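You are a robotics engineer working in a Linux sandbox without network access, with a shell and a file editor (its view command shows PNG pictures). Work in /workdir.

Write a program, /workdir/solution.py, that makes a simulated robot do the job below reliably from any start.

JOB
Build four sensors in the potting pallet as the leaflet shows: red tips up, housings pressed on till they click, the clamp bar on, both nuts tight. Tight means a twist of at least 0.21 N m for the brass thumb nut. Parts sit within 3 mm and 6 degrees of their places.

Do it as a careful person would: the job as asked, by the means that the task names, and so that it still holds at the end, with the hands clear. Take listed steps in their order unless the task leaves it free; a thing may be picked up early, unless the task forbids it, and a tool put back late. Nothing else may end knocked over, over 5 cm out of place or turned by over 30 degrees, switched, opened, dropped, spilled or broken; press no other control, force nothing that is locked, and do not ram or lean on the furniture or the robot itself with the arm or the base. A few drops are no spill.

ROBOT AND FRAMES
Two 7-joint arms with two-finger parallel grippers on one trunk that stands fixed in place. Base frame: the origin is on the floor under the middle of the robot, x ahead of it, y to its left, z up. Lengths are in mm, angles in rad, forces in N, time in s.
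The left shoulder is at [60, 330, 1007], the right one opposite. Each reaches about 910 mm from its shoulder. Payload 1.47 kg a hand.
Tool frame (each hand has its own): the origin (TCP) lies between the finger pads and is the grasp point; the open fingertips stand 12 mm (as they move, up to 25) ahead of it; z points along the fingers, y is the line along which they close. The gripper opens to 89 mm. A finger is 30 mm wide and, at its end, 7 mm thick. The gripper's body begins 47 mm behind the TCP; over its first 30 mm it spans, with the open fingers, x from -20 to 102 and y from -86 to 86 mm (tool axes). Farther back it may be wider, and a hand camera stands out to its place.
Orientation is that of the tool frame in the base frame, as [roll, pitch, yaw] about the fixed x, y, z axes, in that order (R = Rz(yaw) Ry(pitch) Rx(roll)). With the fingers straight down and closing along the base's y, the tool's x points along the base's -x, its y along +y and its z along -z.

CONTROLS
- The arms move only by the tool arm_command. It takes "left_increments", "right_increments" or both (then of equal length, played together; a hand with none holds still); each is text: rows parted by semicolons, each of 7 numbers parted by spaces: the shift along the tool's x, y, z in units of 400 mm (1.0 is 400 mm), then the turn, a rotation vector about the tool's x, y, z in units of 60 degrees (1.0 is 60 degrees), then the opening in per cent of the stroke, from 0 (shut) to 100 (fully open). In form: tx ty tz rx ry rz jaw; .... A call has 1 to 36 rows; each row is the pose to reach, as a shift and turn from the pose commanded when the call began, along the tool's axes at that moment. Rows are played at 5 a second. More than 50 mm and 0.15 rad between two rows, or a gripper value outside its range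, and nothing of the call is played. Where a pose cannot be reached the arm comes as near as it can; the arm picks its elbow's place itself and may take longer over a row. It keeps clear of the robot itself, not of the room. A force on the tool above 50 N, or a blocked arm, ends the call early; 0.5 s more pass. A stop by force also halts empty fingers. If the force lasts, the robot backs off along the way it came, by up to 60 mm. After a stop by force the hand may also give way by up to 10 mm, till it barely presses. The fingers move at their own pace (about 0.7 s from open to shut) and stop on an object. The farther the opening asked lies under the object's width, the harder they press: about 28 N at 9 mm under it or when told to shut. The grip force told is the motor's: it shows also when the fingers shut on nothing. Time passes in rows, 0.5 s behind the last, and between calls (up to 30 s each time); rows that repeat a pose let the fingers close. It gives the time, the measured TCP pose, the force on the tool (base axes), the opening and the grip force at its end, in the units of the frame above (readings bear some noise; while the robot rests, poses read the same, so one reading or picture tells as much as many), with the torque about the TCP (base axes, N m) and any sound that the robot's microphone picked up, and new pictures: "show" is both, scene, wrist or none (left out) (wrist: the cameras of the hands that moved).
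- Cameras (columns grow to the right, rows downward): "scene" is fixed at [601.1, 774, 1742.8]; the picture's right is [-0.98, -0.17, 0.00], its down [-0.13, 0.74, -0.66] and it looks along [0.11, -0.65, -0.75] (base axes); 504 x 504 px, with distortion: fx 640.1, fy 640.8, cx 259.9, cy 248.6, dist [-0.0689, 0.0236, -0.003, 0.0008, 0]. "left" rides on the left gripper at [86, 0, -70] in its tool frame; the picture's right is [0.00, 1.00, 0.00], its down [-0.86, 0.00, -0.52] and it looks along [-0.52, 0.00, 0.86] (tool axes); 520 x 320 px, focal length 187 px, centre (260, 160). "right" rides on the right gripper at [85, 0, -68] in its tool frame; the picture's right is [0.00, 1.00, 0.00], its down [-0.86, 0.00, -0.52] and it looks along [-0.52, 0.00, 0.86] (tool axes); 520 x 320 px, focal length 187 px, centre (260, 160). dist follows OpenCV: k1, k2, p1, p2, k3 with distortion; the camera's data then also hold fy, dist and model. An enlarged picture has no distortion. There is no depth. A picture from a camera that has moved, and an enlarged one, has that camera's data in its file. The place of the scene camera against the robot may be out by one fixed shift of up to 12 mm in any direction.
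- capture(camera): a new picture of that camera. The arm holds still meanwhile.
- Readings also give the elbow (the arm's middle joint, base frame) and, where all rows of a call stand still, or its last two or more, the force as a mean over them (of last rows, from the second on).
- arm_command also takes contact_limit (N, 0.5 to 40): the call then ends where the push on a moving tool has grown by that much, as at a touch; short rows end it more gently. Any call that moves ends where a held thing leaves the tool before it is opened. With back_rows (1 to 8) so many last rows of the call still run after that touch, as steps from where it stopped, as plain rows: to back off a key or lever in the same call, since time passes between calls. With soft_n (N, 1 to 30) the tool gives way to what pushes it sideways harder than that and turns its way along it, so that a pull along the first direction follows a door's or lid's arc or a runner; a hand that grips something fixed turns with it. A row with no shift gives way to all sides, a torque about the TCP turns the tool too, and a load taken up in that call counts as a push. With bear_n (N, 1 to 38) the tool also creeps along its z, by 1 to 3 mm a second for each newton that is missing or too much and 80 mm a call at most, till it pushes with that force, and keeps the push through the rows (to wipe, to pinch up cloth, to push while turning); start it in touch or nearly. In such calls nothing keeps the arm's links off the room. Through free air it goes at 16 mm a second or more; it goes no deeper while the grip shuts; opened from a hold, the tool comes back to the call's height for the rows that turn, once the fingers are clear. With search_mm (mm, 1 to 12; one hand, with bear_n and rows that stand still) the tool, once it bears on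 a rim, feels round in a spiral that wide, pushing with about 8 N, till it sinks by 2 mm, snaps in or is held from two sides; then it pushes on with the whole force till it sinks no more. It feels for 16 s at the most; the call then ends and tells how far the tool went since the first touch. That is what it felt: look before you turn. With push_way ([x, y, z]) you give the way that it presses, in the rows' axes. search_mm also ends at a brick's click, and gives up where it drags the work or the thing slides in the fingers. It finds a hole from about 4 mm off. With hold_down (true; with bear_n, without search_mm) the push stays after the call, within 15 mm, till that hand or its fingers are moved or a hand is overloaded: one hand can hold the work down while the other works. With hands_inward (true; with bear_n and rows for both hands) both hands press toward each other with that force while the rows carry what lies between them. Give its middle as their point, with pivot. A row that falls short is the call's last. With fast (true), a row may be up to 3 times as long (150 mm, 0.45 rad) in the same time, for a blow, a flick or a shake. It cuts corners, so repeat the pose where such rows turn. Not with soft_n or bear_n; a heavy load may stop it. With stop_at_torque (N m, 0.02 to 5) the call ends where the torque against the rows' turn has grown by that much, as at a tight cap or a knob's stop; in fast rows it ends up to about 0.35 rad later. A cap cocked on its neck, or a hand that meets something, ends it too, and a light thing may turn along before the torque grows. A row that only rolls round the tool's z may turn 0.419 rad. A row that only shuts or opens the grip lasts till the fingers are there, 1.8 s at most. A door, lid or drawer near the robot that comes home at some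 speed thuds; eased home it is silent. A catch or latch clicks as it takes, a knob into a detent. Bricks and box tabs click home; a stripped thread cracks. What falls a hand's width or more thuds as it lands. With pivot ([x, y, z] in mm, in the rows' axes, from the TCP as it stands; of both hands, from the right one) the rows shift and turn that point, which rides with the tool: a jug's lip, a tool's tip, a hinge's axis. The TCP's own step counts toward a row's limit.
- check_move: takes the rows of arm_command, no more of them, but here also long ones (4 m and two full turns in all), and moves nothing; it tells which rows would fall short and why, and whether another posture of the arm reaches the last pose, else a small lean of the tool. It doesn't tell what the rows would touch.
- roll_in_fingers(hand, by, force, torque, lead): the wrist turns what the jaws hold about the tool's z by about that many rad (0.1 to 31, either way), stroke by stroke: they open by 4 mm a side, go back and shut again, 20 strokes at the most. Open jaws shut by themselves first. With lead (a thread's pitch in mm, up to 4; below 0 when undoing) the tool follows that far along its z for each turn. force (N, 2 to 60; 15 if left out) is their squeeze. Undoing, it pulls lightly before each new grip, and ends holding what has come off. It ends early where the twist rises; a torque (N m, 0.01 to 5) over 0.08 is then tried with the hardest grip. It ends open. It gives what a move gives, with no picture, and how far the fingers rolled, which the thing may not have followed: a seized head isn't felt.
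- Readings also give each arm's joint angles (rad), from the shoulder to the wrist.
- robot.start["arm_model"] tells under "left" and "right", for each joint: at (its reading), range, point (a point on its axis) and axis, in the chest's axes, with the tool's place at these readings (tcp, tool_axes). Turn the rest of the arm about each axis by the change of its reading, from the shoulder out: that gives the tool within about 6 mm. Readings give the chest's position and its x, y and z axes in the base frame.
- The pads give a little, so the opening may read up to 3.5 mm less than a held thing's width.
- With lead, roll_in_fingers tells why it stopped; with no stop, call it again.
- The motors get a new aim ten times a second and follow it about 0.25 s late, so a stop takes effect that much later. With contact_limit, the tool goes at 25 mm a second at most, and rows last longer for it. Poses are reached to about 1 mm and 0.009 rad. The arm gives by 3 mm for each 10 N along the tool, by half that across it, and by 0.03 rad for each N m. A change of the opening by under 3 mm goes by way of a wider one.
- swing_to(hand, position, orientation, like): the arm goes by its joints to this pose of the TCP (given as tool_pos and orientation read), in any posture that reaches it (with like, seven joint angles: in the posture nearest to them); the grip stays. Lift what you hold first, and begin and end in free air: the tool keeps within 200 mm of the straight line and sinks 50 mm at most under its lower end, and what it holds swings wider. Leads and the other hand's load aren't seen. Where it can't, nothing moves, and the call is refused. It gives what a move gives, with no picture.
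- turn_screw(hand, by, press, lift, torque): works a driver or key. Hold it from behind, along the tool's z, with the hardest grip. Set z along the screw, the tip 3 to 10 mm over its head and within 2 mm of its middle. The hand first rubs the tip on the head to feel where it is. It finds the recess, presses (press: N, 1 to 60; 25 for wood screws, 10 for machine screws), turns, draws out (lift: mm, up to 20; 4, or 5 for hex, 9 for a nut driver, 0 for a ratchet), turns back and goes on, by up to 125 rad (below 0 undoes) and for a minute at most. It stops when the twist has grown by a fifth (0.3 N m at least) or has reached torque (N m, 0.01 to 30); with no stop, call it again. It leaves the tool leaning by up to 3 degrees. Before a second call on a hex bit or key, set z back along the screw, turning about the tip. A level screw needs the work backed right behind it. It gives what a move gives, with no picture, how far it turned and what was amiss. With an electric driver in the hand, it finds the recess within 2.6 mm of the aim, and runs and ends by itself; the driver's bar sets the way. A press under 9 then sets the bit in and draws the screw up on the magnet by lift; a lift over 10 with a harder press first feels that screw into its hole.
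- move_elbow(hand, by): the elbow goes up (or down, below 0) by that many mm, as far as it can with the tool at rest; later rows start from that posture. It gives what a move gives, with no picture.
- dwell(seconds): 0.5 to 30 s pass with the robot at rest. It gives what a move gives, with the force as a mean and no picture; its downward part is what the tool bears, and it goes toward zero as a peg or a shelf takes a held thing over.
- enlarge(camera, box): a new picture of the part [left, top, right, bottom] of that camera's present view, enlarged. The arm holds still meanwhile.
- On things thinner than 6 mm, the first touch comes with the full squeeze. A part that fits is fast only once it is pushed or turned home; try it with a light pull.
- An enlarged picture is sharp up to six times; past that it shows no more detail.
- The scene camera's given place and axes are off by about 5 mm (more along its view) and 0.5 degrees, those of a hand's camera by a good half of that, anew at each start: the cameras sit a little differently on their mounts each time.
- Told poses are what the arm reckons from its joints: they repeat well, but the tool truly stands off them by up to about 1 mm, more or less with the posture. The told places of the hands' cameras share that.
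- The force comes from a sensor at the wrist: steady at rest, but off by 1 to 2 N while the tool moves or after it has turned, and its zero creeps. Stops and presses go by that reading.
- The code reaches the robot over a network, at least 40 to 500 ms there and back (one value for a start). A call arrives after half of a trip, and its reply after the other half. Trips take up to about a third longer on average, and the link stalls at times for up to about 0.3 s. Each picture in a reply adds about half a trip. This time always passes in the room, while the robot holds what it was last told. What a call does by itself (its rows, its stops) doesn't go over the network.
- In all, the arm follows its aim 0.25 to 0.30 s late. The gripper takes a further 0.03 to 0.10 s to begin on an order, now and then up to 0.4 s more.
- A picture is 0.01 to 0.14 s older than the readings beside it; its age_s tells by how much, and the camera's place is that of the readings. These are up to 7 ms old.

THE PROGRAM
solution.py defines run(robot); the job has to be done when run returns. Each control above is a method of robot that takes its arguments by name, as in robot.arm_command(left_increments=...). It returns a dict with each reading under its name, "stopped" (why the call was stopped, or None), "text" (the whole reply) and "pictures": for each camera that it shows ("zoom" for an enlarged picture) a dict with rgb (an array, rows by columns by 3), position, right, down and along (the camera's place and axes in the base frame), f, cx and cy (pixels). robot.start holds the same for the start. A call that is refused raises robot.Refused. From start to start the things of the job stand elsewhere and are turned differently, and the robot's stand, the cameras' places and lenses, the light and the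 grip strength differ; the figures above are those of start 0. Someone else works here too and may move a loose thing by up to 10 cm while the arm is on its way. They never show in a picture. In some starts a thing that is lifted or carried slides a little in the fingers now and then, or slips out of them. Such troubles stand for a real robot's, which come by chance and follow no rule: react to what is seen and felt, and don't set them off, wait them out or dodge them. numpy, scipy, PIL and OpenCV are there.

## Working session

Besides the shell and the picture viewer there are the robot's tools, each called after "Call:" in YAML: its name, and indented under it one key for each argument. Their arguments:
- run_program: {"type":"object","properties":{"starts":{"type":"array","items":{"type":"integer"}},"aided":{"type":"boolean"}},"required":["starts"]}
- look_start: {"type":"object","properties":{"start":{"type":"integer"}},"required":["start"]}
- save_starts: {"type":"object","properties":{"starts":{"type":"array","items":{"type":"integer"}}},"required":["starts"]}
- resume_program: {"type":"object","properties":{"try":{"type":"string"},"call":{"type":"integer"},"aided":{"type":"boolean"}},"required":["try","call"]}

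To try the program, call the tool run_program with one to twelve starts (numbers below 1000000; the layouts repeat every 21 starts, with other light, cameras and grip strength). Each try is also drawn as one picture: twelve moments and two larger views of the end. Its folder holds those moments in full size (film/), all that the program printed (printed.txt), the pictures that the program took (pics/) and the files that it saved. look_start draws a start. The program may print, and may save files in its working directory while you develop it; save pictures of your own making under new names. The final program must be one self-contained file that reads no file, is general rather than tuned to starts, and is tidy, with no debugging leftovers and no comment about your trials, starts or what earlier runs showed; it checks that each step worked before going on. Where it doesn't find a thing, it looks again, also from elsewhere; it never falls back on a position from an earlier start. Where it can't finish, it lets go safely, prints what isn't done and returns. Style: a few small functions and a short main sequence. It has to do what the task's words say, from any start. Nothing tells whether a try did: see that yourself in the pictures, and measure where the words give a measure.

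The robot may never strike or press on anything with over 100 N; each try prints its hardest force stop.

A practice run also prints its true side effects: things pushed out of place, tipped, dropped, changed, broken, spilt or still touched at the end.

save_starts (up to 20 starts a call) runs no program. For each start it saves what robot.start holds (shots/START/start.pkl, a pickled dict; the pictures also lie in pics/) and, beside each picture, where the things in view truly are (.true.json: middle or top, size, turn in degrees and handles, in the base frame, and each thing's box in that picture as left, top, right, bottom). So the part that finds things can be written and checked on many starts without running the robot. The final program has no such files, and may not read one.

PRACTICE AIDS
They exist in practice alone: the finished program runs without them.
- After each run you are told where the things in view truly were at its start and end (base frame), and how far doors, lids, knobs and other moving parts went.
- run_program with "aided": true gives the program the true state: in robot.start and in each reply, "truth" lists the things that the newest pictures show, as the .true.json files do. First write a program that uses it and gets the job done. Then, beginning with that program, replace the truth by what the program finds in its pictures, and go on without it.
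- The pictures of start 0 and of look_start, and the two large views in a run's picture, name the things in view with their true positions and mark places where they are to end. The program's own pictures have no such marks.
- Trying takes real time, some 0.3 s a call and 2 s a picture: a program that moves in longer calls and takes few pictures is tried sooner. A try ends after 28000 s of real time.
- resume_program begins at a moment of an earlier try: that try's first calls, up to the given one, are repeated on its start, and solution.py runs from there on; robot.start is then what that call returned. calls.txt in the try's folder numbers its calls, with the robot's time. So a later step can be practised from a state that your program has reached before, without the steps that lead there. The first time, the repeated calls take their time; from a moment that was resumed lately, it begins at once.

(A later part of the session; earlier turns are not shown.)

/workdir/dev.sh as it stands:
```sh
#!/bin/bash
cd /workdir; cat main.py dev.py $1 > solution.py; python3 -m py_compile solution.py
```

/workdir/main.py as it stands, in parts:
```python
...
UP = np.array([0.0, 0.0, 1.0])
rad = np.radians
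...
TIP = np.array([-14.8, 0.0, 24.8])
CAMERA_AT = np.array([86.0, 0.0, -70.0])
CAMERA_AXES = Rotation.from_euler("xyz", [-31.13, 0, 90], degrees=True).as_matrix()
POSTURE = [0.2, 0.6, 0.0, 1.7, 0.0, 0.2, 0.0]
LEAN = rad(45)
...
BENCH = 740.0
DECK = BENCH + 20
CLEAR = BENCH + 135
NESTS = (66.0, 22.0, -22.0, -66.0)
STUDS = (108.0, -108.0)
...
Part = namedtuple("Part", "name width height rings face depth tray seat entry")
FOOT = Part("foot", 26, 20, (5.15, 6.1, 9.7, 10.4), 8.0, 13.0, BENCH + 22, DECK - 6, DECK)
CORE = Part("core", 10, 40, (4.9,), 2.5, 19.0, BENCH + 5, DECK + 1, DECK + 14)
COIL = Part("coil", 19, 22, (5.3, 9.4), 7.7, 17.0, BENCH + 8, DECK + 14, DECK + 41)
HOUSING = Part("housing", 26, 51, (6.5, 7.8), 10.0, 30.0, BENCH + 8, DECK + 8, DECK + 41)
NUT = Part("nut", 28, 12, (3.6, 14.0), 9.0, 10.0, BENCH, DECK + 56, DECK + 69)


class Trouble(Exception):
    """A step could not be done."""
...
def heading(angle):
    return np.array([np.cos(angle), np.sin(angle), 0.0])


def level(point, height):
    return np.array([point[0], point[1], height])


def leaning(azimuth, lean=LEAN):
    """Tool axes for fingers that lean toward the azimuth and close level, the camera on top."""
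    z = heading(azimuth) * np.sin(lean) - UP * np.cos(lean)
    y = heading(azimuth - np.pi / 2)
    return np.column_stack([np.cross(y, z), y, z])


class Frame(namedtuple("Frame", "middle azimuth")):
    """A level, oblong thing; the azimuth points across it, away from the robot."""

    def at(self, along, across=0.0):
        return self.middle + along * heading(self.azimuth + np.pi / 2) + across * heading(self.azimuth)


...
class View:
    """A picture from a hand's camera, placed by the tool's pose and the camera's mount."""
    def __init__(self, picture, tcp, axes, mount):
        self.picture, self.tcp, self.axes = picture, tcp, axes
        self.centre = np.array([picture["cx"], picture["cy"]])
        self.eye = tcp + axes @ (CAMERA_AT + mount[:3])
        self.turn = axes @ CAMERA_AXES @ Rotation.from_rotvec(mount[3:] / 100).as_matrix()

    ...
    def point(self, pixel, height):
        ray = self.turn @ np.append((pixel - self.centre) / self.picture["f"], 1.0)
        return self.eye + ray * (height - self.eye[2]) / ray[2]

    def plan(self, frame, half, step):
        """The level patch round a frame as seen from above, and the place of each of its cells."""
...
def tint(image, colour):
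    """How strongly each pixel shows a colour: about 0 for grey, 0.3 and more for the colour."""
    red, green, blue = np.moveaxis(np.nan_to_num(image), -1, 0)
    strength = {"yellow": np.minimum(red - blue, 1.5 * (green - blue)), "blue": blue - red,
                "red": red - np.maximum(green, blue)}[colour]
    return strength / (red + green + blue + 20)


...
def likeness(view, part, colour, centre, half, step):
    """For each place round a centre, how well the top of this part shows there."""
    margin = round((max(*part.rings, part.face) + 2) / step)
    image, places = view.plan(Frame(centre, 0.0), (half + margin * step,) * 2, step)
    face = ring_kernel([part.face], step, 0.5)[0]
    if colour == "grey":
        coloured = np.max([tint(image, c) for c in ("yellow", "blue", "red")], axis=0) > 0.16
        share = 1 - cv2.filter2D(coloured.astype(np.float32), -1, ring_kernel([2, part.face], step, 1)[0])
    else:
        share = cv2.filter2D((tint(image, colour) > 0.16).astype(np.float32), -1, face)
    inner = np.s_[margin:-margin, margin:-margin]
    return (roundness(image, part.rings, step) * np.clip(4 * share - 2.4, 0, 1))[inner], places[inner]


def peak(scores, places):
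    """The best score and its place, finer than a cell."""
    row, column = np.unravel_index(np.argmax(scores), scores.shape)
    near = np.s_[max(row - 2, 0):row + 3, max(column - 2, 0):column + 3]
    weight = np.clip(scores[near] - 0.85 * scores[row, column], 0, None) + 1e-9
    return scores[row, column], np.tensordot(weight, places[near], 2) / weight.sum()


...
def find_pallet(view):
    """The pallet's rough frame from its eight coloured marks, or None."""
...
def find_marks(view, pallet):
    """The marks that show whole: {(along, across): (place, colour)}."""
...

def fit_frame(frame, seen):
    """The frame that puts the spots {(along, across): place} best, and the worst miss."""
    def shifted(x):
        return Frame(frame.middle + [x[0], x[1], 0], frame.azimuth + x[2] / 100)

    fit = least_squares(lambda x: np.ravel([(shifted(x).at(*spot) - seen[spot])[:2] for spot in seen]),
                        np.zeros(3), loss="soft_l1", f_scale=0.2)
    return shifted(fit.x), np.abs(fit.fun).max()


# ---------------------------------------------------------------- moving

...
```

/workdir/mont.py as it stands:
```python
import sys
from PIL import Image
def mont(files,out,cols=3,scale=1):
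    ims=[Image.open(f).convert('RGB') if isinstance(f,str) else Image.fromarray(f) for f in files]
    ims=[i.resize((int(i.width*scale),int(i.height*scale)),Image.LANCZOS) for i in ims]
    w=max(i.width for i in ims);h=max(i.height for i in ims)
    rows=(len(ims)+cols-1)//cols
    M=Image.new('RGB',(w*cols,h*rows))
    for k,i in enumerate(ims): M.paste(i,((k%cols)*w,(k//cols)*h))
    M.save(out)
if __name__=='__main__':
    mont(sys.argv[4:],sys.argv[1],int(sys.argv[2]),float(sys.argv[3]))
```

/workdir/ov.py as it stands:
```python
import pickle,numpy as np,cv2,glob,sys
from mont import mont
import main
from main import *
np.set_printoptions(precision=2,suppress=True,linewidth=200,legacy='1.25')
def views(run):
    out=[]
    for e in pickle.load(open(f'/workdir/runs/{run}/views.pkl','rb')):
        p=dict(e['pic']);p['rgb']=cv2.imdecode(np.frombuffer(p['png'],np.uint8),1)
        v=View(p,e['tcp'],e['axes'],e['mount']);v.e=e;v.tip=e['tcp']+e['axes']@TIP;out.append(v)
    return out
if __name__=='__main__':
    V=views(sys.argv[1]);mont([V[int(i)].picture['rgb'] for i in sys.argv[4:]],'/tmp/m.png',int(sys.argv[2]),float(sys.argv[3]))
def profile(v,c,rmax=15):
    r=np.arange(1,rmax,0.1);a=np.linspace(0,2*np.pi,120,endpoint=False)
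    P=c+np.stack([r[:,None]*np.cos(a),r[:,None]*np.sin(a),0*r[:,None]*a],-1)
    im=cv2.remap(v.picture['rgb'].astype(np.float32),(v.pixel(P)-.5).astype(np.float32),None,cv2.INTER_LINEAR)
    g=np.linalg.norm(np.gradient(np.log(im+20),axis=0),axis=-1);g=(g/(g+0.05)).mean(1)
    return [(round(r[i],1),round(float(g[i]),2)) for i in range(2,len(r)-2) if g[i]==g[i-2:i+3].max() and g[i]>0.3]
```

```bash
cd /workdir && python3 - <<'E'
s=open('main.py').read()
head=s[:s.index('# ---------------------------------------------------------------- moving')]
head=head.replace('''POSTURE = [''','''SHOULDER = np.array([60.0, 330.0, 1007.0])
POSTURE = [''')
head=head.replace('''CORE = Part("core", 10, 40, (4.9,), 2.5, 19.0, BENCH + 5, DECK + 1, DECK + 14)
COIL = Part("coil", 19, 22, (5.3, 9.4), 7.7, 17.0, BENCH + 8, DECK + 14, DECK + 41)
HOUSING = Part("housing", 26, 51, (6.5, 7.8), 10.0, 30.0, BENCH + 8, DECK + 8, DECK + 41)
NUT = Part("nut", 28, 12, (3.6, 14.0), 9.0, 10.0, BENCH, DECK + 56, DECK + 69)
''','''CORE = Part("core", 10, 40, (4.25, 5.0), 2.5, 19.0, BENCH + 5, DECK + 2, DECK + 14)
COIL = Part("coil", 19, 22, (5.4, 6.1, 9.5), 7.7, 17.0, BENCH + 8, DECK + 14, DECK + 42)
HOUSING = Part("housing", 26, 51, (6.3, 7.4, 8.0), 9.5, 30.0, BENCH + 8, DECK + 9, DECK + 42)
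NUT = Part("nut", 28, 12, (3.6, 14.0), 9.0, 10.0, BENCH, DECK + 69, DECK + 69)

# The clamp bar: its holes by their places along it, and the height of its top when it is on.
Hole = namedtuple("Hole", "rings face")
HOLES = {**dict.fromkeys(NESTS, Hole((9.0,), 12.0)), **dict.fromkeys(STUDS, Hole((4.9,), 8.0))}
BAR_SIZE = np.array([240.0, 30.0])
BAR_ON = DECK + 56
STUD_TOP = DECK + 69
''')
head=head.replace('''class Frame(namedtuple("Frame", "middle azimuth")):
    """A level, oblong thing; the azimuth points across it, away from the robot."""

    def at(self, along, across=0.0):
        return self.middle + along * heading(self.azimuth + np.pi / 2) + across * heading(self.azimuth)
''','''def turned(rotvec):
    return Rotation.from_rotvec(rotvec).as_matrix()


class Frame(namedtuple("Frame", "middle azimuth slope", defaults=[0.0])):
    """An oblong thing; the azimuth points across it, away from the robot; it rises to the left."""

    def way(self):
        return heading(self.azimuth + np.pi / 2) + UP * self.slope

    def at(self, along, across=0.0):
        return self.middle + along * self.way() + across * heading(self.azimuth)

    def raised(self, height, across=0.0):
        return Frame(level(self.at(0.0, across), height), self.azimuth)

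    def changed(self, x):
        x = np.pad(x, (0, 5 - len(x)))
        return Frame(self.middle + x[[0, 1, 3]], self.azimuth + x[2] / 100, self.slope + x[4] / 100)
''')
head=head.replace('CAMERA_AXES @ Rotation.from_rotvec(mount[3:] / 100).as_matrix()','CAMERA_AXES @ turned(mount[3:] / 100)')
head=head.replace('(tint(image, colour) > 0.16).astype','(tint(image, colour) > (0.08 if part is CORE else 0.16)).astype')
head=head[:head.index('def fit_frame')]
body='''def fit_frame(frame, sightings, freedoms):
    """The frame that best puts each (view, spot on it, pixel), and the worst miss.

    With 3 freedoms it stays at its height; with 5 it may also rise and slope."""
    def misses(x):
        places = [frame.changed(x).at(*spot) for _, spot, _ in sightings]
        return np.ravel([(view.point(pixel, place[2]) - place)[:2]
                         for (view, _, pixel), place in zip(sightings, places)])

    fit = least_squares(lambda x: np.append(misses(x), 0.02 * x), np.zeros(freedoms), loss="soft_l1", f_scale=0.2)
    return frame.changed(fit.x), np.abs(misses(fit.x)).max()


def locate_pallet(view, guess):
    """The pallet's exact frame and the colours of its marks, or None."""
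    marks = find_marks(view, guess)
    if len(marks) < 4:
        guess = find_pallet(view) or guess
        marks = find_marks(view, guess)
    if len(marks) < 3 or np.ptp([along for along, _ in marks]) < 80:
        return None
    pallet, miss = fit_frame(guess, [(view, mark, view.pixel(marks[mark][0])) for mark in marks], 3)
    note("pallet", len(marks), pallet.middle, np.degrees(pallet.azimuth), miss)
    return (pallet, {mark[0]: colour for mark, (_, colour) in marks.items()}) if miss < 1.0 else None


def find_bar(view):
    """The rough frame of the red bar, or None."""
    image, places = view.plan(Frame(np.array([780.0, 0.0, DECK]), 0.0), (360, 250), 1.5)
    count, labels = cv2.connectedComponents((tint(image, "red") > 0.22).astype(np.uint8))
    for label in range(1, count):
        middle, size, angle = cv2.minAreaRect(places[labels == label][:, :2].astype(np.float32))
        if np.all(np.abs(sorted(size, reverse=True) - BAR_SIZE) < [35, 15]):
            azimuth = (angle + (90 if size[0] > size[1] else 0) + 90) % 180 - 90
            return Frame(level(middle, DECK), rad(azimuth))
    return None


def locate_bar(views, bar):
    """The exact frame of the bar's top, from its holes, or None."""
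    for half, step in ((14, 0.6), (4, 0.3), (1.5, 0.15)):
        sightings = []
        for view in views:
            for along, hole in HOLES.items():
                score, place = peak(*likeness(view, hole, "red", bar.at(along), half, step))
                if score > 0.3:
                    sightings.append((view, (along, 0.0), view.pixel(place)))
        if len({spot for _, spot, _ in sightings}) < 3:
            return None
        bar, miss = fit_frame(bar, sightings, 5)
    note("bar", len(sightings), bar.middle, np.degrees(bar.azimuth), np.degrees(bar.slope), miss)
    return bar if miss < 1.5 else None


# ---------------------------------------------------------------- moving

def clearance(tip, axes, jaw, points):
    """How far a hand stays from the nearest of these points; below 0 it strikes one."""
    pad = jaw / 2
    blocks = np.array([[(-15, pad, 7), (15, pad + 7, 25)], [(-15, pad, -28), (15, pad + 12, 7)],
                       [(-12, pad, -47), (12, 58 + pad / 2, -28)], [(-20, 0, -90), (20, 50, -47)],
                       [(-54, 0, -128), (40, 30, -82)], [(-40, 0, -250), (40, 40, -88)]])
    local = (points - tip) @ axes + TIP
    local[:, 1] = np.abs(local[:, 1])
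    gaps = np.maximum(blocks[:, :1] - local, local - blocks[:, 1:])
    return (np.linalg.norm(np.maximum(gaps, 0), axis=-1) + np.minimum(gaps.max(-1), 0)).min()


def rim(centre, radius):
    return [centre + radius * heading(angle) for angle in rad(np.arange(0, 360, 15))]


def play(tracks, **options):
    """Plays {hand: poses} together; tells whether they ran to their end."""
    hands = list(tracks)
    for first in range(0, len(tracks[hands[0]]), 36):
        batches = {hand: tracks[hand][first:first + 36] for hand in hands}
        rows = {hand.name + "_increments": hand.rows(batches[hand]) for hand in hands}
        reply = hands[0].robot.arm_command(**rows, **options)
        for hand in hands:
            hand.follow(batches[hand], reply)
        if reply["stopped"]:
            return False
    return True


def shift(hands, ways, step, **options):
    """Shifts hands together, each by its own way."""
    count = int(np.linalg.norm(ways, axis=1).max() / step) + 1
    shares = [*np.arange(1, count + 1) / count, 1.0]
    return play({hand: [(hand.aim + way * share, hand.aim_axes) for share in shares]
                 for hand, way in zip(hands, ways)}, **options)


class Hand:
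    """One arm. Poses are the place of the finger tip and the tool's axes."""

    def __init__(self, robot, name):
        self.robot, self.name = robot, name
        self.side = 1 if name == "left" else -1
        self.shoulder = SHOULDER * [1, self.side, 1]
        self.lens = {key: robot.start["pictures"][name][key] for key in ("f", "cx", "cy")}
        self.mount = np.zeros(6)
        self.snapped = False
        self.read(robot.start)
        self.aim, self.aim_axes, self.jaw = self.tip, self.axes, 89.0

    def read(self, reply):
        self.tcp = np.array(reply[self.name + "_tool_pos"], float)
        self.axes = Rotation.from_euler("xyz", reply[self.name + "_orientation"]).as_matrix()
        self.tip = self.tcp + self.axes @ TIP
        self.force = np.array(reply[self.name + "_ft_force"], float)
        self.torque = np.array(reply[self.name + "_wrist_torque"], float)
        self.opening = reply[self.name + "_opening"]
        self.snapped |= any(line.startswith("heard") and ("snap" in line or "click" in line)
                            for line in reply.get("text", "").splitlines())

    def bearing(self, point):
        return np.arctan2(point[1] - self.shoulder[1], point[0] - self.shoulder[0])

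    def reaches(self, tip, axes):
        """Whether the wrist then lies within the stretched arm's length from the shoulder."""
        way = tip - axes @ (TIP + [0, 0, 247]) - self.shoulder
        ahead = way @ axes[:, 2]
        return np.hypot(np.sqrt(way @ way - ahead ** 2) - 76, ahead) < 646.5

    def rows(self, poses):
        lines = []
        for tip, axes in poses:
            way = self.aim_axes.T @ (tip - axes @ TIP - self.aim) + TIP
            turn = Rotation.from_matrix(self.aim_axes.T @ axes).as_rotvec()
            numbers = [*way / 400, *turn / rad(60), min(self.jaw / 0.89, 100)]
            lines.append(" ".join(f"{n:.6f}" for n in numbers))
        return "; ".join(lines)

    def follow(self, poses, reply):
        """Takes up a reply; after a stop, the aim lies as far along the poses as the hand got."""
        self.read(reply)
        if not reply["stopped"]:
            self.aim, self.aim_axes = poses[-1]
            return
        way = poses[-1][0] - self.aim
        self.aim = self.aim + way * ((self.tip - self.aim) @ way) / max(way @ way, 1e-6)
        self.aim_axes = min([axes for _, axes in poses], key=lambda axes: np.abs(axes - self.axes).sum())

    def move(self, tip, axes=None, step=30.0, **options):
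        """Goes straight to a pose; tells whether it got there."""
        turn = Rotation.from_matrix((self.aim_axes if axes is None else axes) @ self.aim_axes.T).as_rotvec()
        count = int(max(np.linalg.norm(tip - self.aim) / step, np.linalg.norm(turn) / 0.1)) + 1
        return play({self: [(self.aim + (tip - self.aim) * share, turned(turn * share) @ self.aim_axes)
                            for share in [*np.arange(1, count + 1) / count, 1.0]]}, **options)

    def swing(self, tip, axes):
        """Goes through free air by the joints, which also restores the arm's usual posture."""
        self.read(self.robot.swing_to(hand=self.name, position=(tip - axes @ TIP).tolist(), like=POSTURE,
                                      orientation=Rotation.from_matrix(axes).as_euler("xyz").tolist()))
        self.aim, self.aim_axes = tip, axes

    def set_jaw(self, width):
        self.jaw = width
        play({self: [(self.aim, self.aim_axes)] * 2})

    def rise(self, height=CLEAR):
        if self.aim[2] < height - 1:
            self.move(level(self.aim, height), step=15)

    def park(self):
        self.rise()
        self.swing(np.array([560.0, 330.0 * self.side, 970.0]), leaning(0.0, rad(30)))

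    def look(self, point, zoom):
        """An enlarged picture round a point."""
        size = np.array([520, 320])
        pixel = View(self.lens, self.tcp, self.axes, self.mount).pixel(point)
        half = size / zoom / 2
        pixel = np.clip(pixel, half, size - half)
        box = [int(round(n)) for n in (*(pixel - half), *(pixel + half))]
        picture = self.robot.enlarge(camera=self.name, box=box)["pictures"]["zoom"]
        return View(picture, self.tcp, self.axes, self.mount)

    def look_from(self, point, azimuth, lean, distance, zoom):
        """Swings so that the camera faces a point from a distance, and looks."""
        axes = leaning(azimuth, lean)
        self.swing(point - axes @ (CAMERA_AXES[:, 2] * distance + CAMERA_AT - TIP), axes)
        self.set_jaw(89)
        return self.look(point, zoom)


# ---------------------------------------------------------------- the pallet

def search_pallet(hand):
    for x, y, azimuth in ((700, 20, 20), (730, 70, 0), (660, -50, 35)):
        spot = np.array([x, y * hand.side, DECK])
        pallet = find_pallet(hand.look_from(spot, -rad(azimuth) * hand.side, rad(30), 330, 1.7))
        if pallet:
            return pallet
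    raise Trouble("the pallet was not found")


def calibrate(hand):
    """Finds how the camera sits on the hand from views of the pallet's marks; gives the pallet."""
    for _ in range(3):
        pallet, sightings = search_pallet(hand), []
        for azimuth, lean, distance in ((25, 30, 250), (-15, 45, 240), (60, 45, 240), (25, 60, 260), (20, 25, 320)):
            view = hand.look_from(pallet.middle, -rad(azimuth) * hand.side, rad(lean), distance, distance / 115)
            marks = find_marks(view, find_pallet(view) or pallet)
            if len(marks) >= 4:
                sightings.append((view, {mark: view.pixel(place) for mark, (place, _) in marks.items()}))

        def misses(x):
            frame, out = pallet.changed(x[6:]), [0.5 * x[9:], 0.02 * x[:3], 0.3 * x[3:6]]
            for seen, pixels in sightings:
                view = View(seen.picture, seen.tcp, seen.axes, x[:6])
                out += [(view.point(pixels[mark], frame.middle[2]) - frame.at(*mark))[:2] for mark in pixels]
            return np.concatenate(out)

        fit = least_squares(misses, np.zeros(10), loss="soft_l1", f_scale=0.3)
        note("calibrated", hand.name, [len(s[1]) for s in sightings], fit.x, fit.fun.std())
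        if len(sightings) >= 4 and fit.fun.std() < 0.4:
            hand.mount = fit.x[:6]
            hand.park()
            return pallet.changed(fit.x[6:9])
    raise Trouble(f"the {hand.name} camera could not be calibrated")


class Station:
    """The two hands and what is known of the pallet."""

    def __init__(self, robot):
        self.hands = self.left, self.right = Hand(robot, "left"), Hand(robot, "right")
        self.pallet, self.colours = None, {}

    def see_pallet(self, view):
        found = locate_pallet(view, self.pallet)
        if found:
            self.pallet = found[0]
            self.colours.update(found[1])
        return bool(found)

    def track_pallet(self, hand, along, axes):
        """Looks at the pallet from before a place on it, whatever the hand holds."""
        for back, height in ((75, CLEAR), (90, CLEAR + 30), (60, CLEAR + 60), (110, CLEAR + 90)):
            hand.move(level(self.pallet.at(along / 2, -back), height), axes)
            if self.see_pallet(hand.look(self.pallet.middle, 2.4 if height == CLEAR else 1.6)):
                return
        raise Trouble("the pallet's marks could not be seen")

    def outline(self, without=None):
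        """Points on the highest edges of the loaded pallet."""
        rims = [(along, DECK + height, radius) for along in NESTS for height, radius in ((60, 8), (48, 13))]
        rims += [(along, DECK + height, radius) for along in STUDS for height, radius in ((69, 4), (49, 8))]
        return np.vstack([rim(level(self.pallet.at(along), z), radius) for along, z, radius in rims if along != without])

    def axes_at(self, hand, along):
        """How a hand stands at a nest: at the ends it turns its knuckles away from the stud."""
        return leaning(self.pallet.azimuth + rad(12) * (np.sign(along) if 44 < abs(along) < 100 else -hand.side))


# ---------------------------------------------------------------- the clamp bar

def search_bar(station):
    """Looks for the bar with each hand in turn."""
    for x, y in ((830, 0), (790, 90), (790, -90), (700, 0)):
        views = []
        for hand in station.hands:
            views.append(hand.look_from(np.array([x, y, DECK]), -rad(15) * hand.side, rad(42), 300, 1.7))
            station.see_pallet(views[-1])
            hand.park()
        rough = find_bar(views[0]) or find_bar(views[1])
        bar = rough and locate_bar(views, rough)
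        if bar:
            return bar
    raise Trouble("the clamp bar was not found")


def pinch_pose(hand, bar, obstacles):
    """The clearest pose in which shut fingers slant under the bar's end, or None."""
    end = bar.at(120 * hand.side)
    outward = bar.way() * hand.side
    options = []
    for roll in rad([10, 15, 20, 25] if end[2] > BENCH + 16 else [0]):
        for lean in rad(np.arange(14, 48)):
            axes = turned(-heading(bar.azimuth) * roll * hand.side) @ leaning(bar.azimuth, lean)
            back = min(3 / np.tan(lean) - 3 * np.tan(lean), 11)
            tip = end + outward * (7 / np.cos(roll) - 8 * np.tan(roll)) - heading(bar.azimuth) * back
            tip[2] = max(end[2] - 16, BENCH + 1.2)
            if all(hand.reaches(tip + outward * gap + UP * z, axes) for gap in (-6, 7) for z in (0, 110)):
                room = min(clearance(tip + outward * gap, axes, 0, obstacles) for gap in (0, 7))
                options.append((min(room, 12) - 20 * abs(roll - rad(15)) - 10 * abs(lean - rad(30)), room, tip, axes))
    if options: note("pinch", hand.name, *max(options, key=lambda option: option[0])[1:3], np.degrees(Rotation.from_matrix(max(options, key=lambda option: option[0])[3]).as_euler("xyz")))
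    return max(options, key=lambda option: option[0])[2:] if options else None


def pinch_bar(hands, bar, poses):
    """Takes the bar between the shut fingers of both hands; tells whether they press on it."""
    inward = np.array([-bar.way() * hand.side for hand in hands])
    for hand, (tip, axes), way in zip(hands, poses, inward):
        hand.set_jaw(0)
        hand.swing(level(tip - way * 7, CLEAR) - heading(bar.azimuth) * 50, axes)
        hand.move(level(tip - way * 7, tip[2] + 100))
    if not shift(hands, [-UP * 100] * 2, 5, contact_limit=5):
        return False
    zeros = np.array([hand.force for hand in hands])
    shift(hands, inward * 9, 3)
    for _ in range(8):
        pushes = ((zeros - [hand.force for hand in hands]) * inward).sum(1)
        note("pushes", pushes, *[hand.tip - hand.aim for hand in hands])
        if pushes.min() > 7:
            return True
        shift(hands, inward * 1.5, 1.5)
    return False


def carry(hands, start, goal, step=20.0):
    """Moves the hands as one, so that the frame which they hold goes to the goal."""
    turn, way = np.cross(start.way(), goal.way()), goal.middle - start.middle
    turn *= np.arctan2(np.linalg.norm(turn), start.way() @ goal.way()) / (np.linalg.norm(turn) + 1e-12)
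    count = int(max(np.linalg.norm(way) / step, np.linalg.norm(turn) / 0.04)) + 1
    play({hand: [(start.middle + way * share + turned(turn * share) @ (hand.aim - start.middle),
                  turned(turn * share) @ hand.aim_axes) for share in [*np.arange(1, count + 1) / count, 1.0]]
          for hand in hands})
    return goal


def stir(hands, drop, radius, rows):
    """Lowers the hands together while they go round in small circles."""
    shares = np.arange(1, rows + 1) / rows
    ways = [heading(share * rows * np.pi / 3) * radius * np.sin(share * np.pi) - UP * drop * share for share in shares]
    play({hand: [(hand.aim + way, hand.aim_axes) for way in ways + ways[-1:]] for hand in hands})


def held_bar(hands, guess):
    return locate_bar([hand.look(guess.at(50 * hand.side), 2.2) for hand in hands], guess)


def thread_bar(station, hands, bar):
    """Brings the held bar down over the studs and the housings; tells whether it is on."""
    for _ in range(3):
        bar = carry(hands, bar, bar.raised(STUD_TOP + 30))
        bar = carry(hands, bar, station.pallet.raised(STUD_TOP + 30, -50))
        views = [hand.look(level(station.pallet.at(40 * hand.side, -28), DECK + 55), 1.7) for hand in hands]
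        pallets = [station.pallet for view in views if station.see_pallet(view)]
        if len(pallets) == len(views):
            for view, pallet in zip(views, pallets):
                view.eye += station.pallet.middle - pallet.middle
        station.pallet = Frame(station.pallet.middle, np.mean([p.azimuth for p in pallets or [station.pallet]]))
        bar = locate_bar(views, bar)
        if not bar:
            return False
        bar = carry(hands, bar, station.pallet.raised(STUD_TOP + 30))
        bar = carry(hands, bar, station.pallet.raised(STUD_TOP + 11), 5)
        note("above", *[x for hand in hands for x in (hand.tip - hand.aim, hand.force)])
        stir(hands, 9, 0.8, 18)
        note("stirred", *[x for hand in hands for x in (hand.tip - hand.aim, hand.force)])
        bar = held_bar(hands, station.pallet.raised(STUD_TOP + 2))
        if not bar:
            return False
        if max(bar.at(along)[2] for along in STUDS) < STUD_TOP + 5.5:
            stir(hands, bar.middle[2] - BAR_ON + 1, 0.4, 12)
            note("down", *[x for hand in hands for x in (hand.tip - hand.aim, hand.force)])
            return True
    return False


def fit_bar(station):
    for _ in range(4):
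        bar = search_bar(station)
        if max(np.linalg.norm(bar.at(along) - level(station.pallet.at(along), BAR_ON)) for along in STUDS) < 2.5:
            return
        hands = station.hands
        poses = [pinch_pose(hand, bar, station.outline()) for hand in hands]
        if not all(poses):
            raise Trouble("the clamp bar lies out of reach")
        if pinch_bar(hands, bar, poses):
            thread_bar(station, hands, bar)
        shift(hands, [(hand.tip - hand.aim) * [1, 1, 0] + station.pallet.way() * hand.side * 7 for hand in hands], 2)
        shift(hands, [UP * max(CLEAR - hand.aim[2], 0) for hand in hands], 15)
        for hand in hands:
            hand.park()
    raise Trouble("the clamp bar did not go on")


def run(robot):
    station = Station(robot)
'''
open('main.py','w').write(head+body)
E
cat > t3.py <<'E'

def trial(robot):
    st = Station(robot)
    for h in st.hands: h.park()
    for h in st.hands: st.pallet = calibrate(h)
    fit_bar(st)
E
./dev.sh t3.py && python3 - <<'E'
from ov import *
V=views('012_start1')
def note(*w): print(*w)
main.note=note
b=find_bar(V[0]);print(b)
print(locate_bar([V[0]],b))
print(locate_bar(V[1:3],b))
B=Frame(np.array([872., -49., 780.]), rad(-3));P=Frame(np.array([752.8, 17.3, 760.]), rad(2.19))
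print(locate_bar(V[5:7],B))
print(locate_bar([V[7],V[10]],P.raised(870,-60)),P.raised(870,-60))
E
```

```text
Frame(middle=array([871.33, -48.95, 760.  ]), azimuth=-0.054491471696329306, slope=0.0)
bar 6 [870.92 -48.72 758.56] -3.206481648721808 -0.6357051100563008 0.660269900398319
Frame(middle=array([870.92, -48.72, 758.56]), azimuth=-0.05596366217497178, slope=-0.011095147242235365)
bar 8 [871.68 -48.68 759.64] -3.1827646473171223 0.11175502067744003 0.7088268720257247
Frame(middle=array([871.68, -48.68, 759.64]), azimuth=-0.05554972241175989, slope=0.0019504930664556723)
bar 5 [870.29 -38.47 780.1 ] -1.8768687133288697 1.5872587153311641 0.28516301694241974
Frame(middle=array([870.29, -38.47, 780.1 ]), azimuth=-0.03275753867525836, slope=0.02770289066350421)
bar 5 [690.04  25.09 869.08] 3.095235682699717 1.431251103843495 0.11464022755319547
Frame(middle=array([690.04,  25.09, 869.08]), azimuth=0.054022053788324545, slope=0.024980044184872256) Frame(middle=array([692.84,  15.01, 870.  ]), azimuth=0.03822271061867582, slope=0.0)
```

Call:
run_program:
  starts: [1,19]

```text
start 1: the program ran to its end; ended at 340 s after 203 calls; force stops 0; side effects: none; picture: runs/013_start1/film.png
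truly, at the start (base frame, mm): potting pallet middle [753.0, 17.0, 784.0], turned -88.0 degrees; sensor foot middle [782.0, 325.0, 772.0], turned -126.0 degrees; red-tipped core middle [735.0, 359.0, 765.0], turned -126.0 degrees; yellow coil middle [630.0, -221.0, 759.0], turned -121.0 degrees; sensor foot middle [756.0, 290.0, 772.0], turned -126.0 degrees; red-tipped core middle [709.0, 324.0, 765.0], turned -126.0 degrees; blue coil middle [652.0, -183.0, 759.0], turned -121.0 degrees; sensor foot middle [731.0, 254.0, 772.0], turned -126.0 degrees; red-tipped core middle [684.0, 288.0, 765.0], turned -126.0 degrees; blue coil middle [584.0, -296.0, 759.0], turned -121.0 degrees; sensor foot middle [705.0, 218.0, 772.0], turned -126.0 degrees; red-tipped core middle [658.0, 252.0, 765.0], turned -126.0 degrees; yellow coil middle [607.0, -258.0, 759.0], turned -121.0 degrees; clamp bar middle [872.0, -49.0, 756.0], turned -93.0 degrees; yellow sensor housing middle [634.0, -326.0, 773.0], turned -121.0 degrees; blue sensor housing middle [657.0, -288.0, 773.0], turned -121.0 degrees
truly, at the end (base frame, mm): potting pallet middle [753.0, 17.0, 784.0], turned -88.0 degrees; sensor foot middle [782.0, 325.0, 772.0], turned -126.0 degrees; red-tipped core middle [735.0, 359.0, 765.0], turned -126.0 degrees; yellow coil middle [630.0, -221.0, 759.0], turned -121.0 degrees; sensor foot middle [756.0, 290.0, 772.0], turned -126.0 degrees; red-tipped core middle [709.0, 324.0, 765.0], turned -126.0 degrees; blue coil middle [652.0, -183.0, 759.0], turned -121.0 degrees; sensor foot middle [731.0, 254.0, 772.0], turned -126.0 degrees; red-tipped core middle [684.0, 288.0, 765.0], turned -126.0 degrees; blue coil middle [584.0, -296.0, 759.0], turned -121.0 degrees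; sensor foot middle [705.0, 218.0, 772.0], turned -126.0 degrees; red-tipped core middle [658.0, 252.0, 765.0], turned -126.0 degrees; yellow coil middle [607.0, -258.0, 759.0], turned -121.0 degrees; clamp bar middle [752.0, 18.0, 811.0], turned -88.0 degrees; yellow sensor housing middle [634.0, -326.0, 773.0], turned -121.0 degrees; blue sensor housing middle [657.0, -288.0, 773.0], turned -121.0 degrees
Traceback (most recent call last):
  File "solution.py", line 631, in run
    (globals().get("trial") or _run)(_Spy(robot))
    ~~~~~~~~~~~~~~~~~~~~~~~~~~~~~~~~^^^^^^^^^^^^^
  File "solution.py", line 641, in trial
    fit_bar(st)
    ~~~~~~~^^^^
  File "solution.py", line 596, in fit_bar
    raise Trouble("the clamp bar did not go on")
<run_path>.Trouble: the clamp bar did not go on

start 19: the program ran to its end; ended at 350 s after 171 calls; force stops 0; side effects: none; picture: runs/013_start19/film.png
truly, at the start (base frame, mm): potting pallet middle [739.0, 21.0, 784.0], turned -97.0 degrees; sensor foot middle [781.0, 313.0, 772.0], turned -127.0 degrees; red-tipped core middle [734.0, 348.0, 765.0], turned -127.0 degrees; yellow coil middle [614.0, -266.0, 759.0], turned -87.0 degrees; sensor foot middle [754.0, 278.0, 772.0], turned -127.0 degrees; red-tipped core middle [708.0, 313.0, 765.0], turned -127.0 degrees; blue coil middle [612.0, -222.0, 759.0], turned -87.0 degrees; sensor foot middle [727.0, 243.0, 772.0], turned -127.0 degrees; red-tipped core middle [681.0, 278.0, 765.0], turned -127.0 degrees; blue coil middle [619.0, -353.0, 759.0], turned -87.0 degrees; sensor foot middle [701.0, 208.0, 772.0], turned -127.0 degrees; red-tipped core middle [655.0, 243.0, 765.0], turned -127.0 degrees; yellow coil middle [617.0, -309.0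, 759.0], turned -87.0 degrees; clamp bar middle [857.0, -66.0, 756.0], turned -86.0 degrees; yellow sensor housing middle [677.0, -350.0, 773.0], turned -87.0 degrees; blue sensor housing middle [675.0, -306.0, 773.0], turned -87.0 degrees
truly, at the end (base frame, mm): potting pallet middle [739.0, 21.0, 784.0], turned -97.0 degrees; sensor foot middle [781.0, 313.0, 772.0], turned -127.0 degrees; red-tipped core middle [734.0, 348.0, 765.0], turned -127.0 degrees; yellow coil middle [614.0, -266.0, 759.0], turned -87.0 degrees; sensor foot middle [754.0, 278.0, 772.0], turned -127.0 degrees; red-tipped core middle [708.0, 313.0, 765.0], turned -127.0 degrees; blue coil middle [612.0, -222.0, 759.0], turned -87.0 degrees; sensor foot middle [727.0, 243.0, 772.0], turned -127.0 degrees; red-tipped core middle [681.0, 278.0, 765.0], turned -127.0 degrees; blue coil middle [619.0, -353.0, 759.0], turned -87.0 degrees; sensor foot middle [701.0, 208.0, 772.0], turned -127.0 degrees; red-tipped core middle [655.0, 243.0, 765.0], turned -127.0 degrees; yellow coil middle [617.0, -309.0, 759.0], turned -87.0 degrees; clamp bar middle [739.0, 21.0, 811.0], turned -97.0 degrees; yellow sensor housing middle [677.0, -350.0, 773.0], turned -87.0 degrees; blue sensor housing middle [675.0, -306.0, 773.0], turned -87.0 degrees
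Traceback (most recent call last):
  File "solution.py", line 631, in run
    (globals().get("trial") or _run)(_Spy(robot))
    ~~~~~~~~~~~~~~~~~~~~~~~~~~~~~~~~^^^^^^^^^^^^^
  File "solution.py", line 641, in trial
    fit_bar(st)
    ~~~~~~~^^^^
  File "solution.py", line 596, in fit_bar
    raise Trouble("the clamp bar did not go on")
<run_path>.Trouble: the clamp bar did not go on
```

```bash
cd /workdir; cut -c1-220 runs/013_start1/log.txt | head -70; echo; cut -c1-220 runs/013_start19/log.txt | head -50
```

```text
[20 t31 v5] calibrated left [8, 8, 8, 8, 8] [-0.04 -1.63 -1.86 -0.32 -0.13 -0.06 -0.64  2.65 -0.07  0.09] 0.13
[39 t58 v11] calibrated right [8, 8, 8, 8, 8] [ 2.41 -1.18 -0.78  0.06  0.13  0.16  1.27  1.41 -0.51  1.09] 0.12
[43 t66 v12] pallet 8 [752.59  16.67 760.  ] 2.43 0.23
[47 t71 v13] pallet 7 [752.25  17.44 760.  ] 2.17 0.34
[48 t73 v13] bar 12 [870.75 -49.46 759.22] -2.84 0.17 0.52
[48 t73 v13] pinch left 9.33 [874.76  75.6  743.58] [161.89 -33.64   7.43]
[48 t73 v13] pinch right 64.76 [ 861.09 -174.24  742.85] [-162.81  -28.88  -11.34]
[56 t90 v13] pushes [4.51 4.6 ] [0.88 3.03 1.18] [ 0.44 -3.98  0.37]
[57 t91 v13] pushes [6.29 5.61] [1.74 4.37 1.37] [ 0.66 -5.48  0.37]
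[58 t92 v13] pushes [7.91 7.1 ] [1.63 5.59 1.47] [ 1.05 -6.93  0.25]
[62 t97 v15] pallet 8 [753.    17.05 760.  ] 2.45 0.32
[62 t97 v15] pallet 8 [752.64  17.57 760.  ] 2.25 0.16
[62 t97 v15] bar 9 [703.33  19.09 856.34] 2.15 -0.75 0.29
[64 t101 v15] above [ 0.57  6.79 -1.41] [ 0.2  5.5 -0.7] [ 1.21 -5.93 -1.34] [ 0.2 -5.6 -0.5]
[65 t105 v15] stirred [ 0.27  6.49 -1.81] [-0.4  5.7 -0.7] [ 1.26 -5.93 -1.05] [ 0.5 -5.5 -0.4]
[67 t105 v17] bar 9 [753.15  17.61 831.44] 2.30 0.14 0.63
[68 t109 v17] down [-0.03  6.59 -1.56] [ 0.2  5.3 -0.2] [ 1.46 -5.93 -0.8 ] [ 0.2 -5.5 -0.5]
[75 t123 v18] pallet 6 [752.94  16.85 760.  ] 2.38 0.36
[79 t130 v19] pallet 4 [752.51  17.51 760.  ] 2.27 0.28
[83 t137 v20] pallet 6 [753.11  16.54 760.  ] 2.40 0.21
[87 t144 v21] pallet 6 [752.41  16.78 760.  ] 2.18 0.63
[91 t150 v22] pallet 4 [752.34  16.84 760.  ] 2.32 0.18
[95 t154 v23] pallet 6 [752.93  16.95 760.  ] 2.03 0.27
[96 t157 v23] bar 9 [752.76  16.11 813.3 ] 2.42 0.39 0.89
[96 t157 v23] pinch left 3.82 [744.02 140.96 798.12] [162.81 -28.88  10.92]
[96 t157 v23] pinch right 5.84 [ 754.58 -109.02  796.48] [-162.81  -28.88   -6.08]
[104 t174 v23] pushes [5.74 4.97] [ 0.86  6.1  -0.09] [ 0.49 -5.6  -0.16]
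[105 t176 v23] pushes [7.84 6.07] [ 1.01  7.74 -0.09] [ 0.75 -7.05 -0.18]
[106 t177 v23] pushes [9.23 7.67] [ 0.95  9.19 -0.09] [ 0.83 -8.57 -0.19]
[110 t180 v25] pallet 8 [753.06  17.17 760.  ] 2.42 0.15
[110 t180 v25] pallet 8 [753.    17.25 760.  ] 2.28 0.31
[110 t180 v25] bar 10 [704.64  15.29 858.92] 2.11 -0.53 0.41
[112 t184 v25] above [ 1.24  8.79 -1.57] [-0.1  8.7 -0.1] [ 2.36 -9.09 -0.88] [ 0.5 -8.  -0.5]
[113 t188 v25] stirred [ 1.45  8.56 -1.06] [-0.4  7.6 -0.4] [ 1.85 -9.14 -0.47] [ 0.6 -7.6 -0.7]
[115 t188 v27] bar 10 [753.13  17.41 831.92] 2.05 0.02 0.84
[116 t192 v27] down [ 1.13  8.46 -1.14] [-0.6  8.2 -0.5] [ 1.76 -9.49 -0.36] [ 0.6 -7.8 -0.5]
[123 t207 v28] pallet 4 [752.77  16.58 760.  ] 2.41 0.24
[127 t214 v29] pallet 4 [752.53  17.4  760.  ] 2.26 0.21
[131 t219 v30] pallet 6 [753.12  16.46 760.  ] 2.39 0.19
[135 t224 v31] pallet 7 [752.34  16.85 760.  ] 2.22 0.72
[139 t229 v32] pallet 4 [752.65  16.88 760.  ] 2.39 0.12
[143 t234 v33] pallet 6 [752.62  17.67 760.  ] 2.20 0.18
[144 t236 v33] bar 9 [752.1   16.78 814.26] 2.52 -0.86 1.45
[144 t236 v33] pinch left 4.21 [743.15 141.61 796.46] [162.81 -28.88  11.01]
[144 t236 v33] pinch right 4.95 [ 754.13 -108.36  800.06] [-162.81  -28.88   -5.98]
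[152 t255 v33] pushes [5.71 2.64] [0.69 5.43 0.28] [ 0.02 -1.98  0.56]
[153 t256 v33] pushes [6.71 5.15] [0.54 6.93 0.26] [ 0.18 -3.22  0.67]
[154 t257 v33] pushes [8.56 6.44] [0.67 8.47 0.22] [ 0.35 -4.57  0.68]
[155 t258 v33] pushes [10.07  8.25] [ 0.61 10.02  0.19] [ 0.53 -5.79  0.89]
[159 t261 v35] pallet 8 [752.98  17.26 760.  ] 2.47 0.33
[159 t261 v35] pallet 8 [752.87  17.46 760.  ] 2.26 0.29
[159 t261 v35] bar 9 [703.96  14.08 857.02] 2.02 1.27 0.30
[161 t265 v35] above [ 1.56  7.84 -0.51] [-0.2  7.4 -0.2] [ 0.79 -7.79 -2.39] [ 0.  -7.9 -0.6]
[162 t270 v35] stirred [ 1.06  7.94 -0.41] [-0.4  8.  -0.3] [ 1.04 -7.7  -1.99] [ 0.1 -7.4 -0.6]
[164 t270 v37] bar 9 [753.06  17.1  831.62] 2.28 0.15 0.62
[165 t274 v37] down [ 1.03  8.08 -0.69] [-0.3  8.  -0.5] [ 0.74 -7.8  -1.87] [ 0.4 -7.8 -0.1]
[172 t286 v38] pallet 6 [752.93  16.91 760.  ] 2.47 0.33
[176 t293 v39] pallet 4 [752.24  16.82 760.  ] 2.16 0.21
[177 t295 v39] bar 8 [752.18  17.22 812.29] 2.41 -3.27 1.03
[177 t295 v39] pinch left 5.00 [743.47 142.06 789.44] [162.81 -28.88  10.9 ]
[177 t295 v39] pinch right 2.94 [ 753.97 -107.92  803.13] [-162.81  -28.88   -6.09]
[185 t311 v39] pushes [4.61 3.21] [ 0.69  4.36 -0.28] [ 0.37 -2.8  -0.04]
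[186 t312 v39] pushes [6.24 4.53] [ 0.93  5.91 -0.38] [ 0.69 -4.06 -0.07]
[187 t314 v39] pushes [8.   5.72] [ 1.04  7.55 -0.48] [ 1.05 -5.28  0.01]
[188 t315 v39] pushes [9.63 6.69] [ 1.08  9.25 -0.66] [ 1.36 -6.62  0.09]
[189 t316 v39] pushes [9.9  7.99] [ 1.23 10.79 -0.76] [ 1.64 -7.87  0.16]
[193 t319 v41] pallet 8 [753.11  17.04 760.  ] 2.51 0.26
[193 t319 v41] pallet 8 [752.67  17.62 760.  ] 2.31 0.18
[193 t319 v41] bar 9 [703.87  12.62 859.14] 1.92 3.62 0.95
[195 t323 v41] above [ 1.23  8.69 -1.2 ] [ 0.   8.2 -0.3] [ 1.8  -9.73 -1.73] [ 0.3 -8.5 -0.4]

[20 t38 v5] calibrated left [8, 8, 8, 8, 8] [ 0.11 -2.09  1.43 -0.01  0.24 -0.95  1.14  1.1   2.18  0.44] 0.23
[39 t70 v11] calibrated right [8, 8, 8, 8, 8] [ 2.56  1.39 -5.28  0.03 -0.11 -0.    0.27 -0.6   1.4   0.55] 0.08
[43 t79 v12] pallet 8 [739.44  18.87 760.  ] -6.28 0.19
[47 t86 v13] pallet 7 [739.03  20.42 760.  ] -6.77 0.32
[48 t90 v13] bar 12 [857.21 -67.06 759.02] 4.58 -0.07 1.22
[48 t90 v13] pinch left 3.24 [841.87  56.65 742.87] [158.28 -22.47  13.24]
[48 t90 v13] pinch right 106.24 [ 863.74 -192.04  743.17] [-162.81  -28.88   -3.92]
[56 t110 v13] pushes [5.75 5.81] [ 1.07  4.85 -0.25] [ 0.86 -5.78 -0.19]
[57 t112 v13] pushes [7.72 7.3 ] [ 1.65  6.07 -0.36] [ 1.09 -7.52 -0.1 ]
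[61 t117 v15] pallet 7 [740.35  20.57 760.  ] -6.23 0.38
[61 t117 v15] pallet 7 [739.74  21.3  760.  ] -6.68 0.40
[61 t117 v15] bar 10 [691.1   26.9  858.48] -6.60 0.65 1.19
[63 t122 v15] above [ 1.86  6.96 -1.03] [ 0.8  6.5 -0.6] [ 0.58 -6.93 -1.  ] [-0.8 -6.9 -0.5]
[64 t127 v15] stirred [ 1.56  7.26 -0.23] [ 0.6  6.3 -1. ] [ 0.78 -7.03 -0.6 ] [-0.6 -6.8 -0.4]
[66 t127 v17] bar 10 [739.99  20.44 831.54] -6.47 -0.56 1.36
[67 t132 v17] down [2.13 7.35 0.4 ] [ 0.9  6.3 -0.2] [ 0.58 -6.63 -1.06] [-0.9 -7.  -0.7]
[74 t146 v18] pallet 4 [739.36  19.19 760.  ] -6.23 0.15
[78 t154 v19] pallet 4 [739.2   20.31 760.  ] -6.67 0.23
[79 t157 v19] bar 7 [739.22  20.4  812.92] -5.85 -3.70 1.12
[79 t157 v19] pinch left 5.13 [748.52 145.2  789.16] [162.81 -28.88   2.65]
[79 t157 v19] pinch right 2.88 [ 723.02 -103.7   804.68] [-162.81  -28.88  -14.35]
[87 t179 v19] pushes [4.62 3.01] [ 1.03  4.3  -0.37] [-0.14 -2.76 -0.23]
[88 t181 v19] pushes [6.6  4.32] [ 1.39  5.74 -0.38] [-0.2  -4.1  -0.15]
[89 t182 v19] pushes [7.31 5.65] [ 1.65  7.28 -0.49] [-0.25 -5.34 -0.06]
[90 t184 v19] pushes [8.72 6.8 ] [ 2.08  8.92 -0.6 ] [ 0.06 -6.37 -0.08]
[91 t185 v19] pushes [9.91 8.94] [ 2.33 10.46 -0.31] [ 0.03 -7.49  0.01]
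[95 t189 v21] pallet 8 [740.76  19.7  760.  ] -6.19 0.18
[95 t189 v21] pallet 7 [739.43  20.83 760.  ] -6.54 0.20
[95 t189 v21] bar 9 [690.41  23.95 858.56] -6.96 4.17 0.58
[97 t194 v21] above [ 2.26  8.65 -1.13] [ 1.   8.1 -0.7] [ 0.78 -9.34 -1.46] [-0.9 -8.1 -0.7]
[98 t198 v21] stirred [ 2.09  9.35 -0.94] [ 1.   7.7 -0.5] [ 1.18 -9.34 -1.76] [-0.8 -8.1 -0.6]
[100 t198 v23] bar 9 [740.59  20.42 832.04] -6.50 0.01 1.21
[101 t203 v23] down [ 2.09  9.15 -0.99] [ 1.6  8.8 -0.1] [ 0.77 -9.19 -1.43] [-0.9 -8.7 -0.3]
[108 t219 v24] pallet 4 [739.17  18.75 760.  ] -6.30 0.18
[112 t226 v25] pallet 4 [739.05  20.39 760.  ] -6.62 0.09
[113 t229 v25] bar 7 [738.88  20.79 812.73] -5.73 -5.55 1.34
[113 t229 v25] pinch left 4.05 [747.93 145.62 785.1 ] [162.81 -28.88   2.77]
[113 t229 v25] pinch right 2.34 [ 722.94 -103.34  808.36] [-162.81  -28.88  -14.23]
[121 t249 v25] pushes [3.57 3.17] [ 0.25  3.13 -0.4 ] [ 0.46 -2.78 -0.44]
[122 t250 v25] pushes [4.36 4.03] [ 0.32  4.67 -0.56] [ 0.32 -4.12 -0.3 ]
[123 t252 v25] pushes [5.81 5.29] [ 1.11  6.26 -0.5 ] [ 0.6  -5.37 -0.27]
[124 t253 v25] pushes [7.38 7.56] [ 1.08  7.9  -0.66] [ 0.64 -6.58 -0.03]
[128 t257 v27] pallet 8 [740.63  19.95 760.  ] -6.18 0.15
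[128 t257 v27] pallet 7 [738.91  20.26 760.  ] -6.66 0.15
[128 t257 v27] bar 7 [690.52  22.39 859.57] -7.20 5.77 1.18
[130 t262 v27] above [ 2.03  7.63 -0.83] [ 1.   6.9 -0.7] [ 0.54 -6.8  -1.81] [-0.9 -6.9 -0.5]
[131 t267 v27] stirred [ 1.5   6.21 -0.63] [ 1.7  6.  -0.3] [ 0.49 -8.27 -1.92] [-0.8 -7.7 -0.8]
[133 t267 v29] bar 9 [739.55  20.73 831.29] -6.75 0.47 1.33
[134 t272 v29] down [1.89 6.46 0.08] [ 1.3  5.8 -0.3] [ 1.03 -8.12 -1.12] [-0.7 -8.1  0.6]
[141 t287 v30] pallet 4 [739.53  18.91 760.  ] -6.26 0.21
```

```bash
cd /workdir && python3 - <<'E'
from ov import *
A=views('013_start1');B=views('013_start19')
ims=[]
for v in (A[12],A[13],A[14],A[15],A[16],A[17],A[18],B[12],B[14],B[15],B[16],B[17]):
    im=v.picture['rgb'];t=np.clip(tint(im.astype(float),'red')*400,0,255).astype(np.uint8)
    ims+=[im,np.dstack([t]*3)]
mont(ims,'/tmp/m.png',4,0.8)
E
```

```text
(no output)
```

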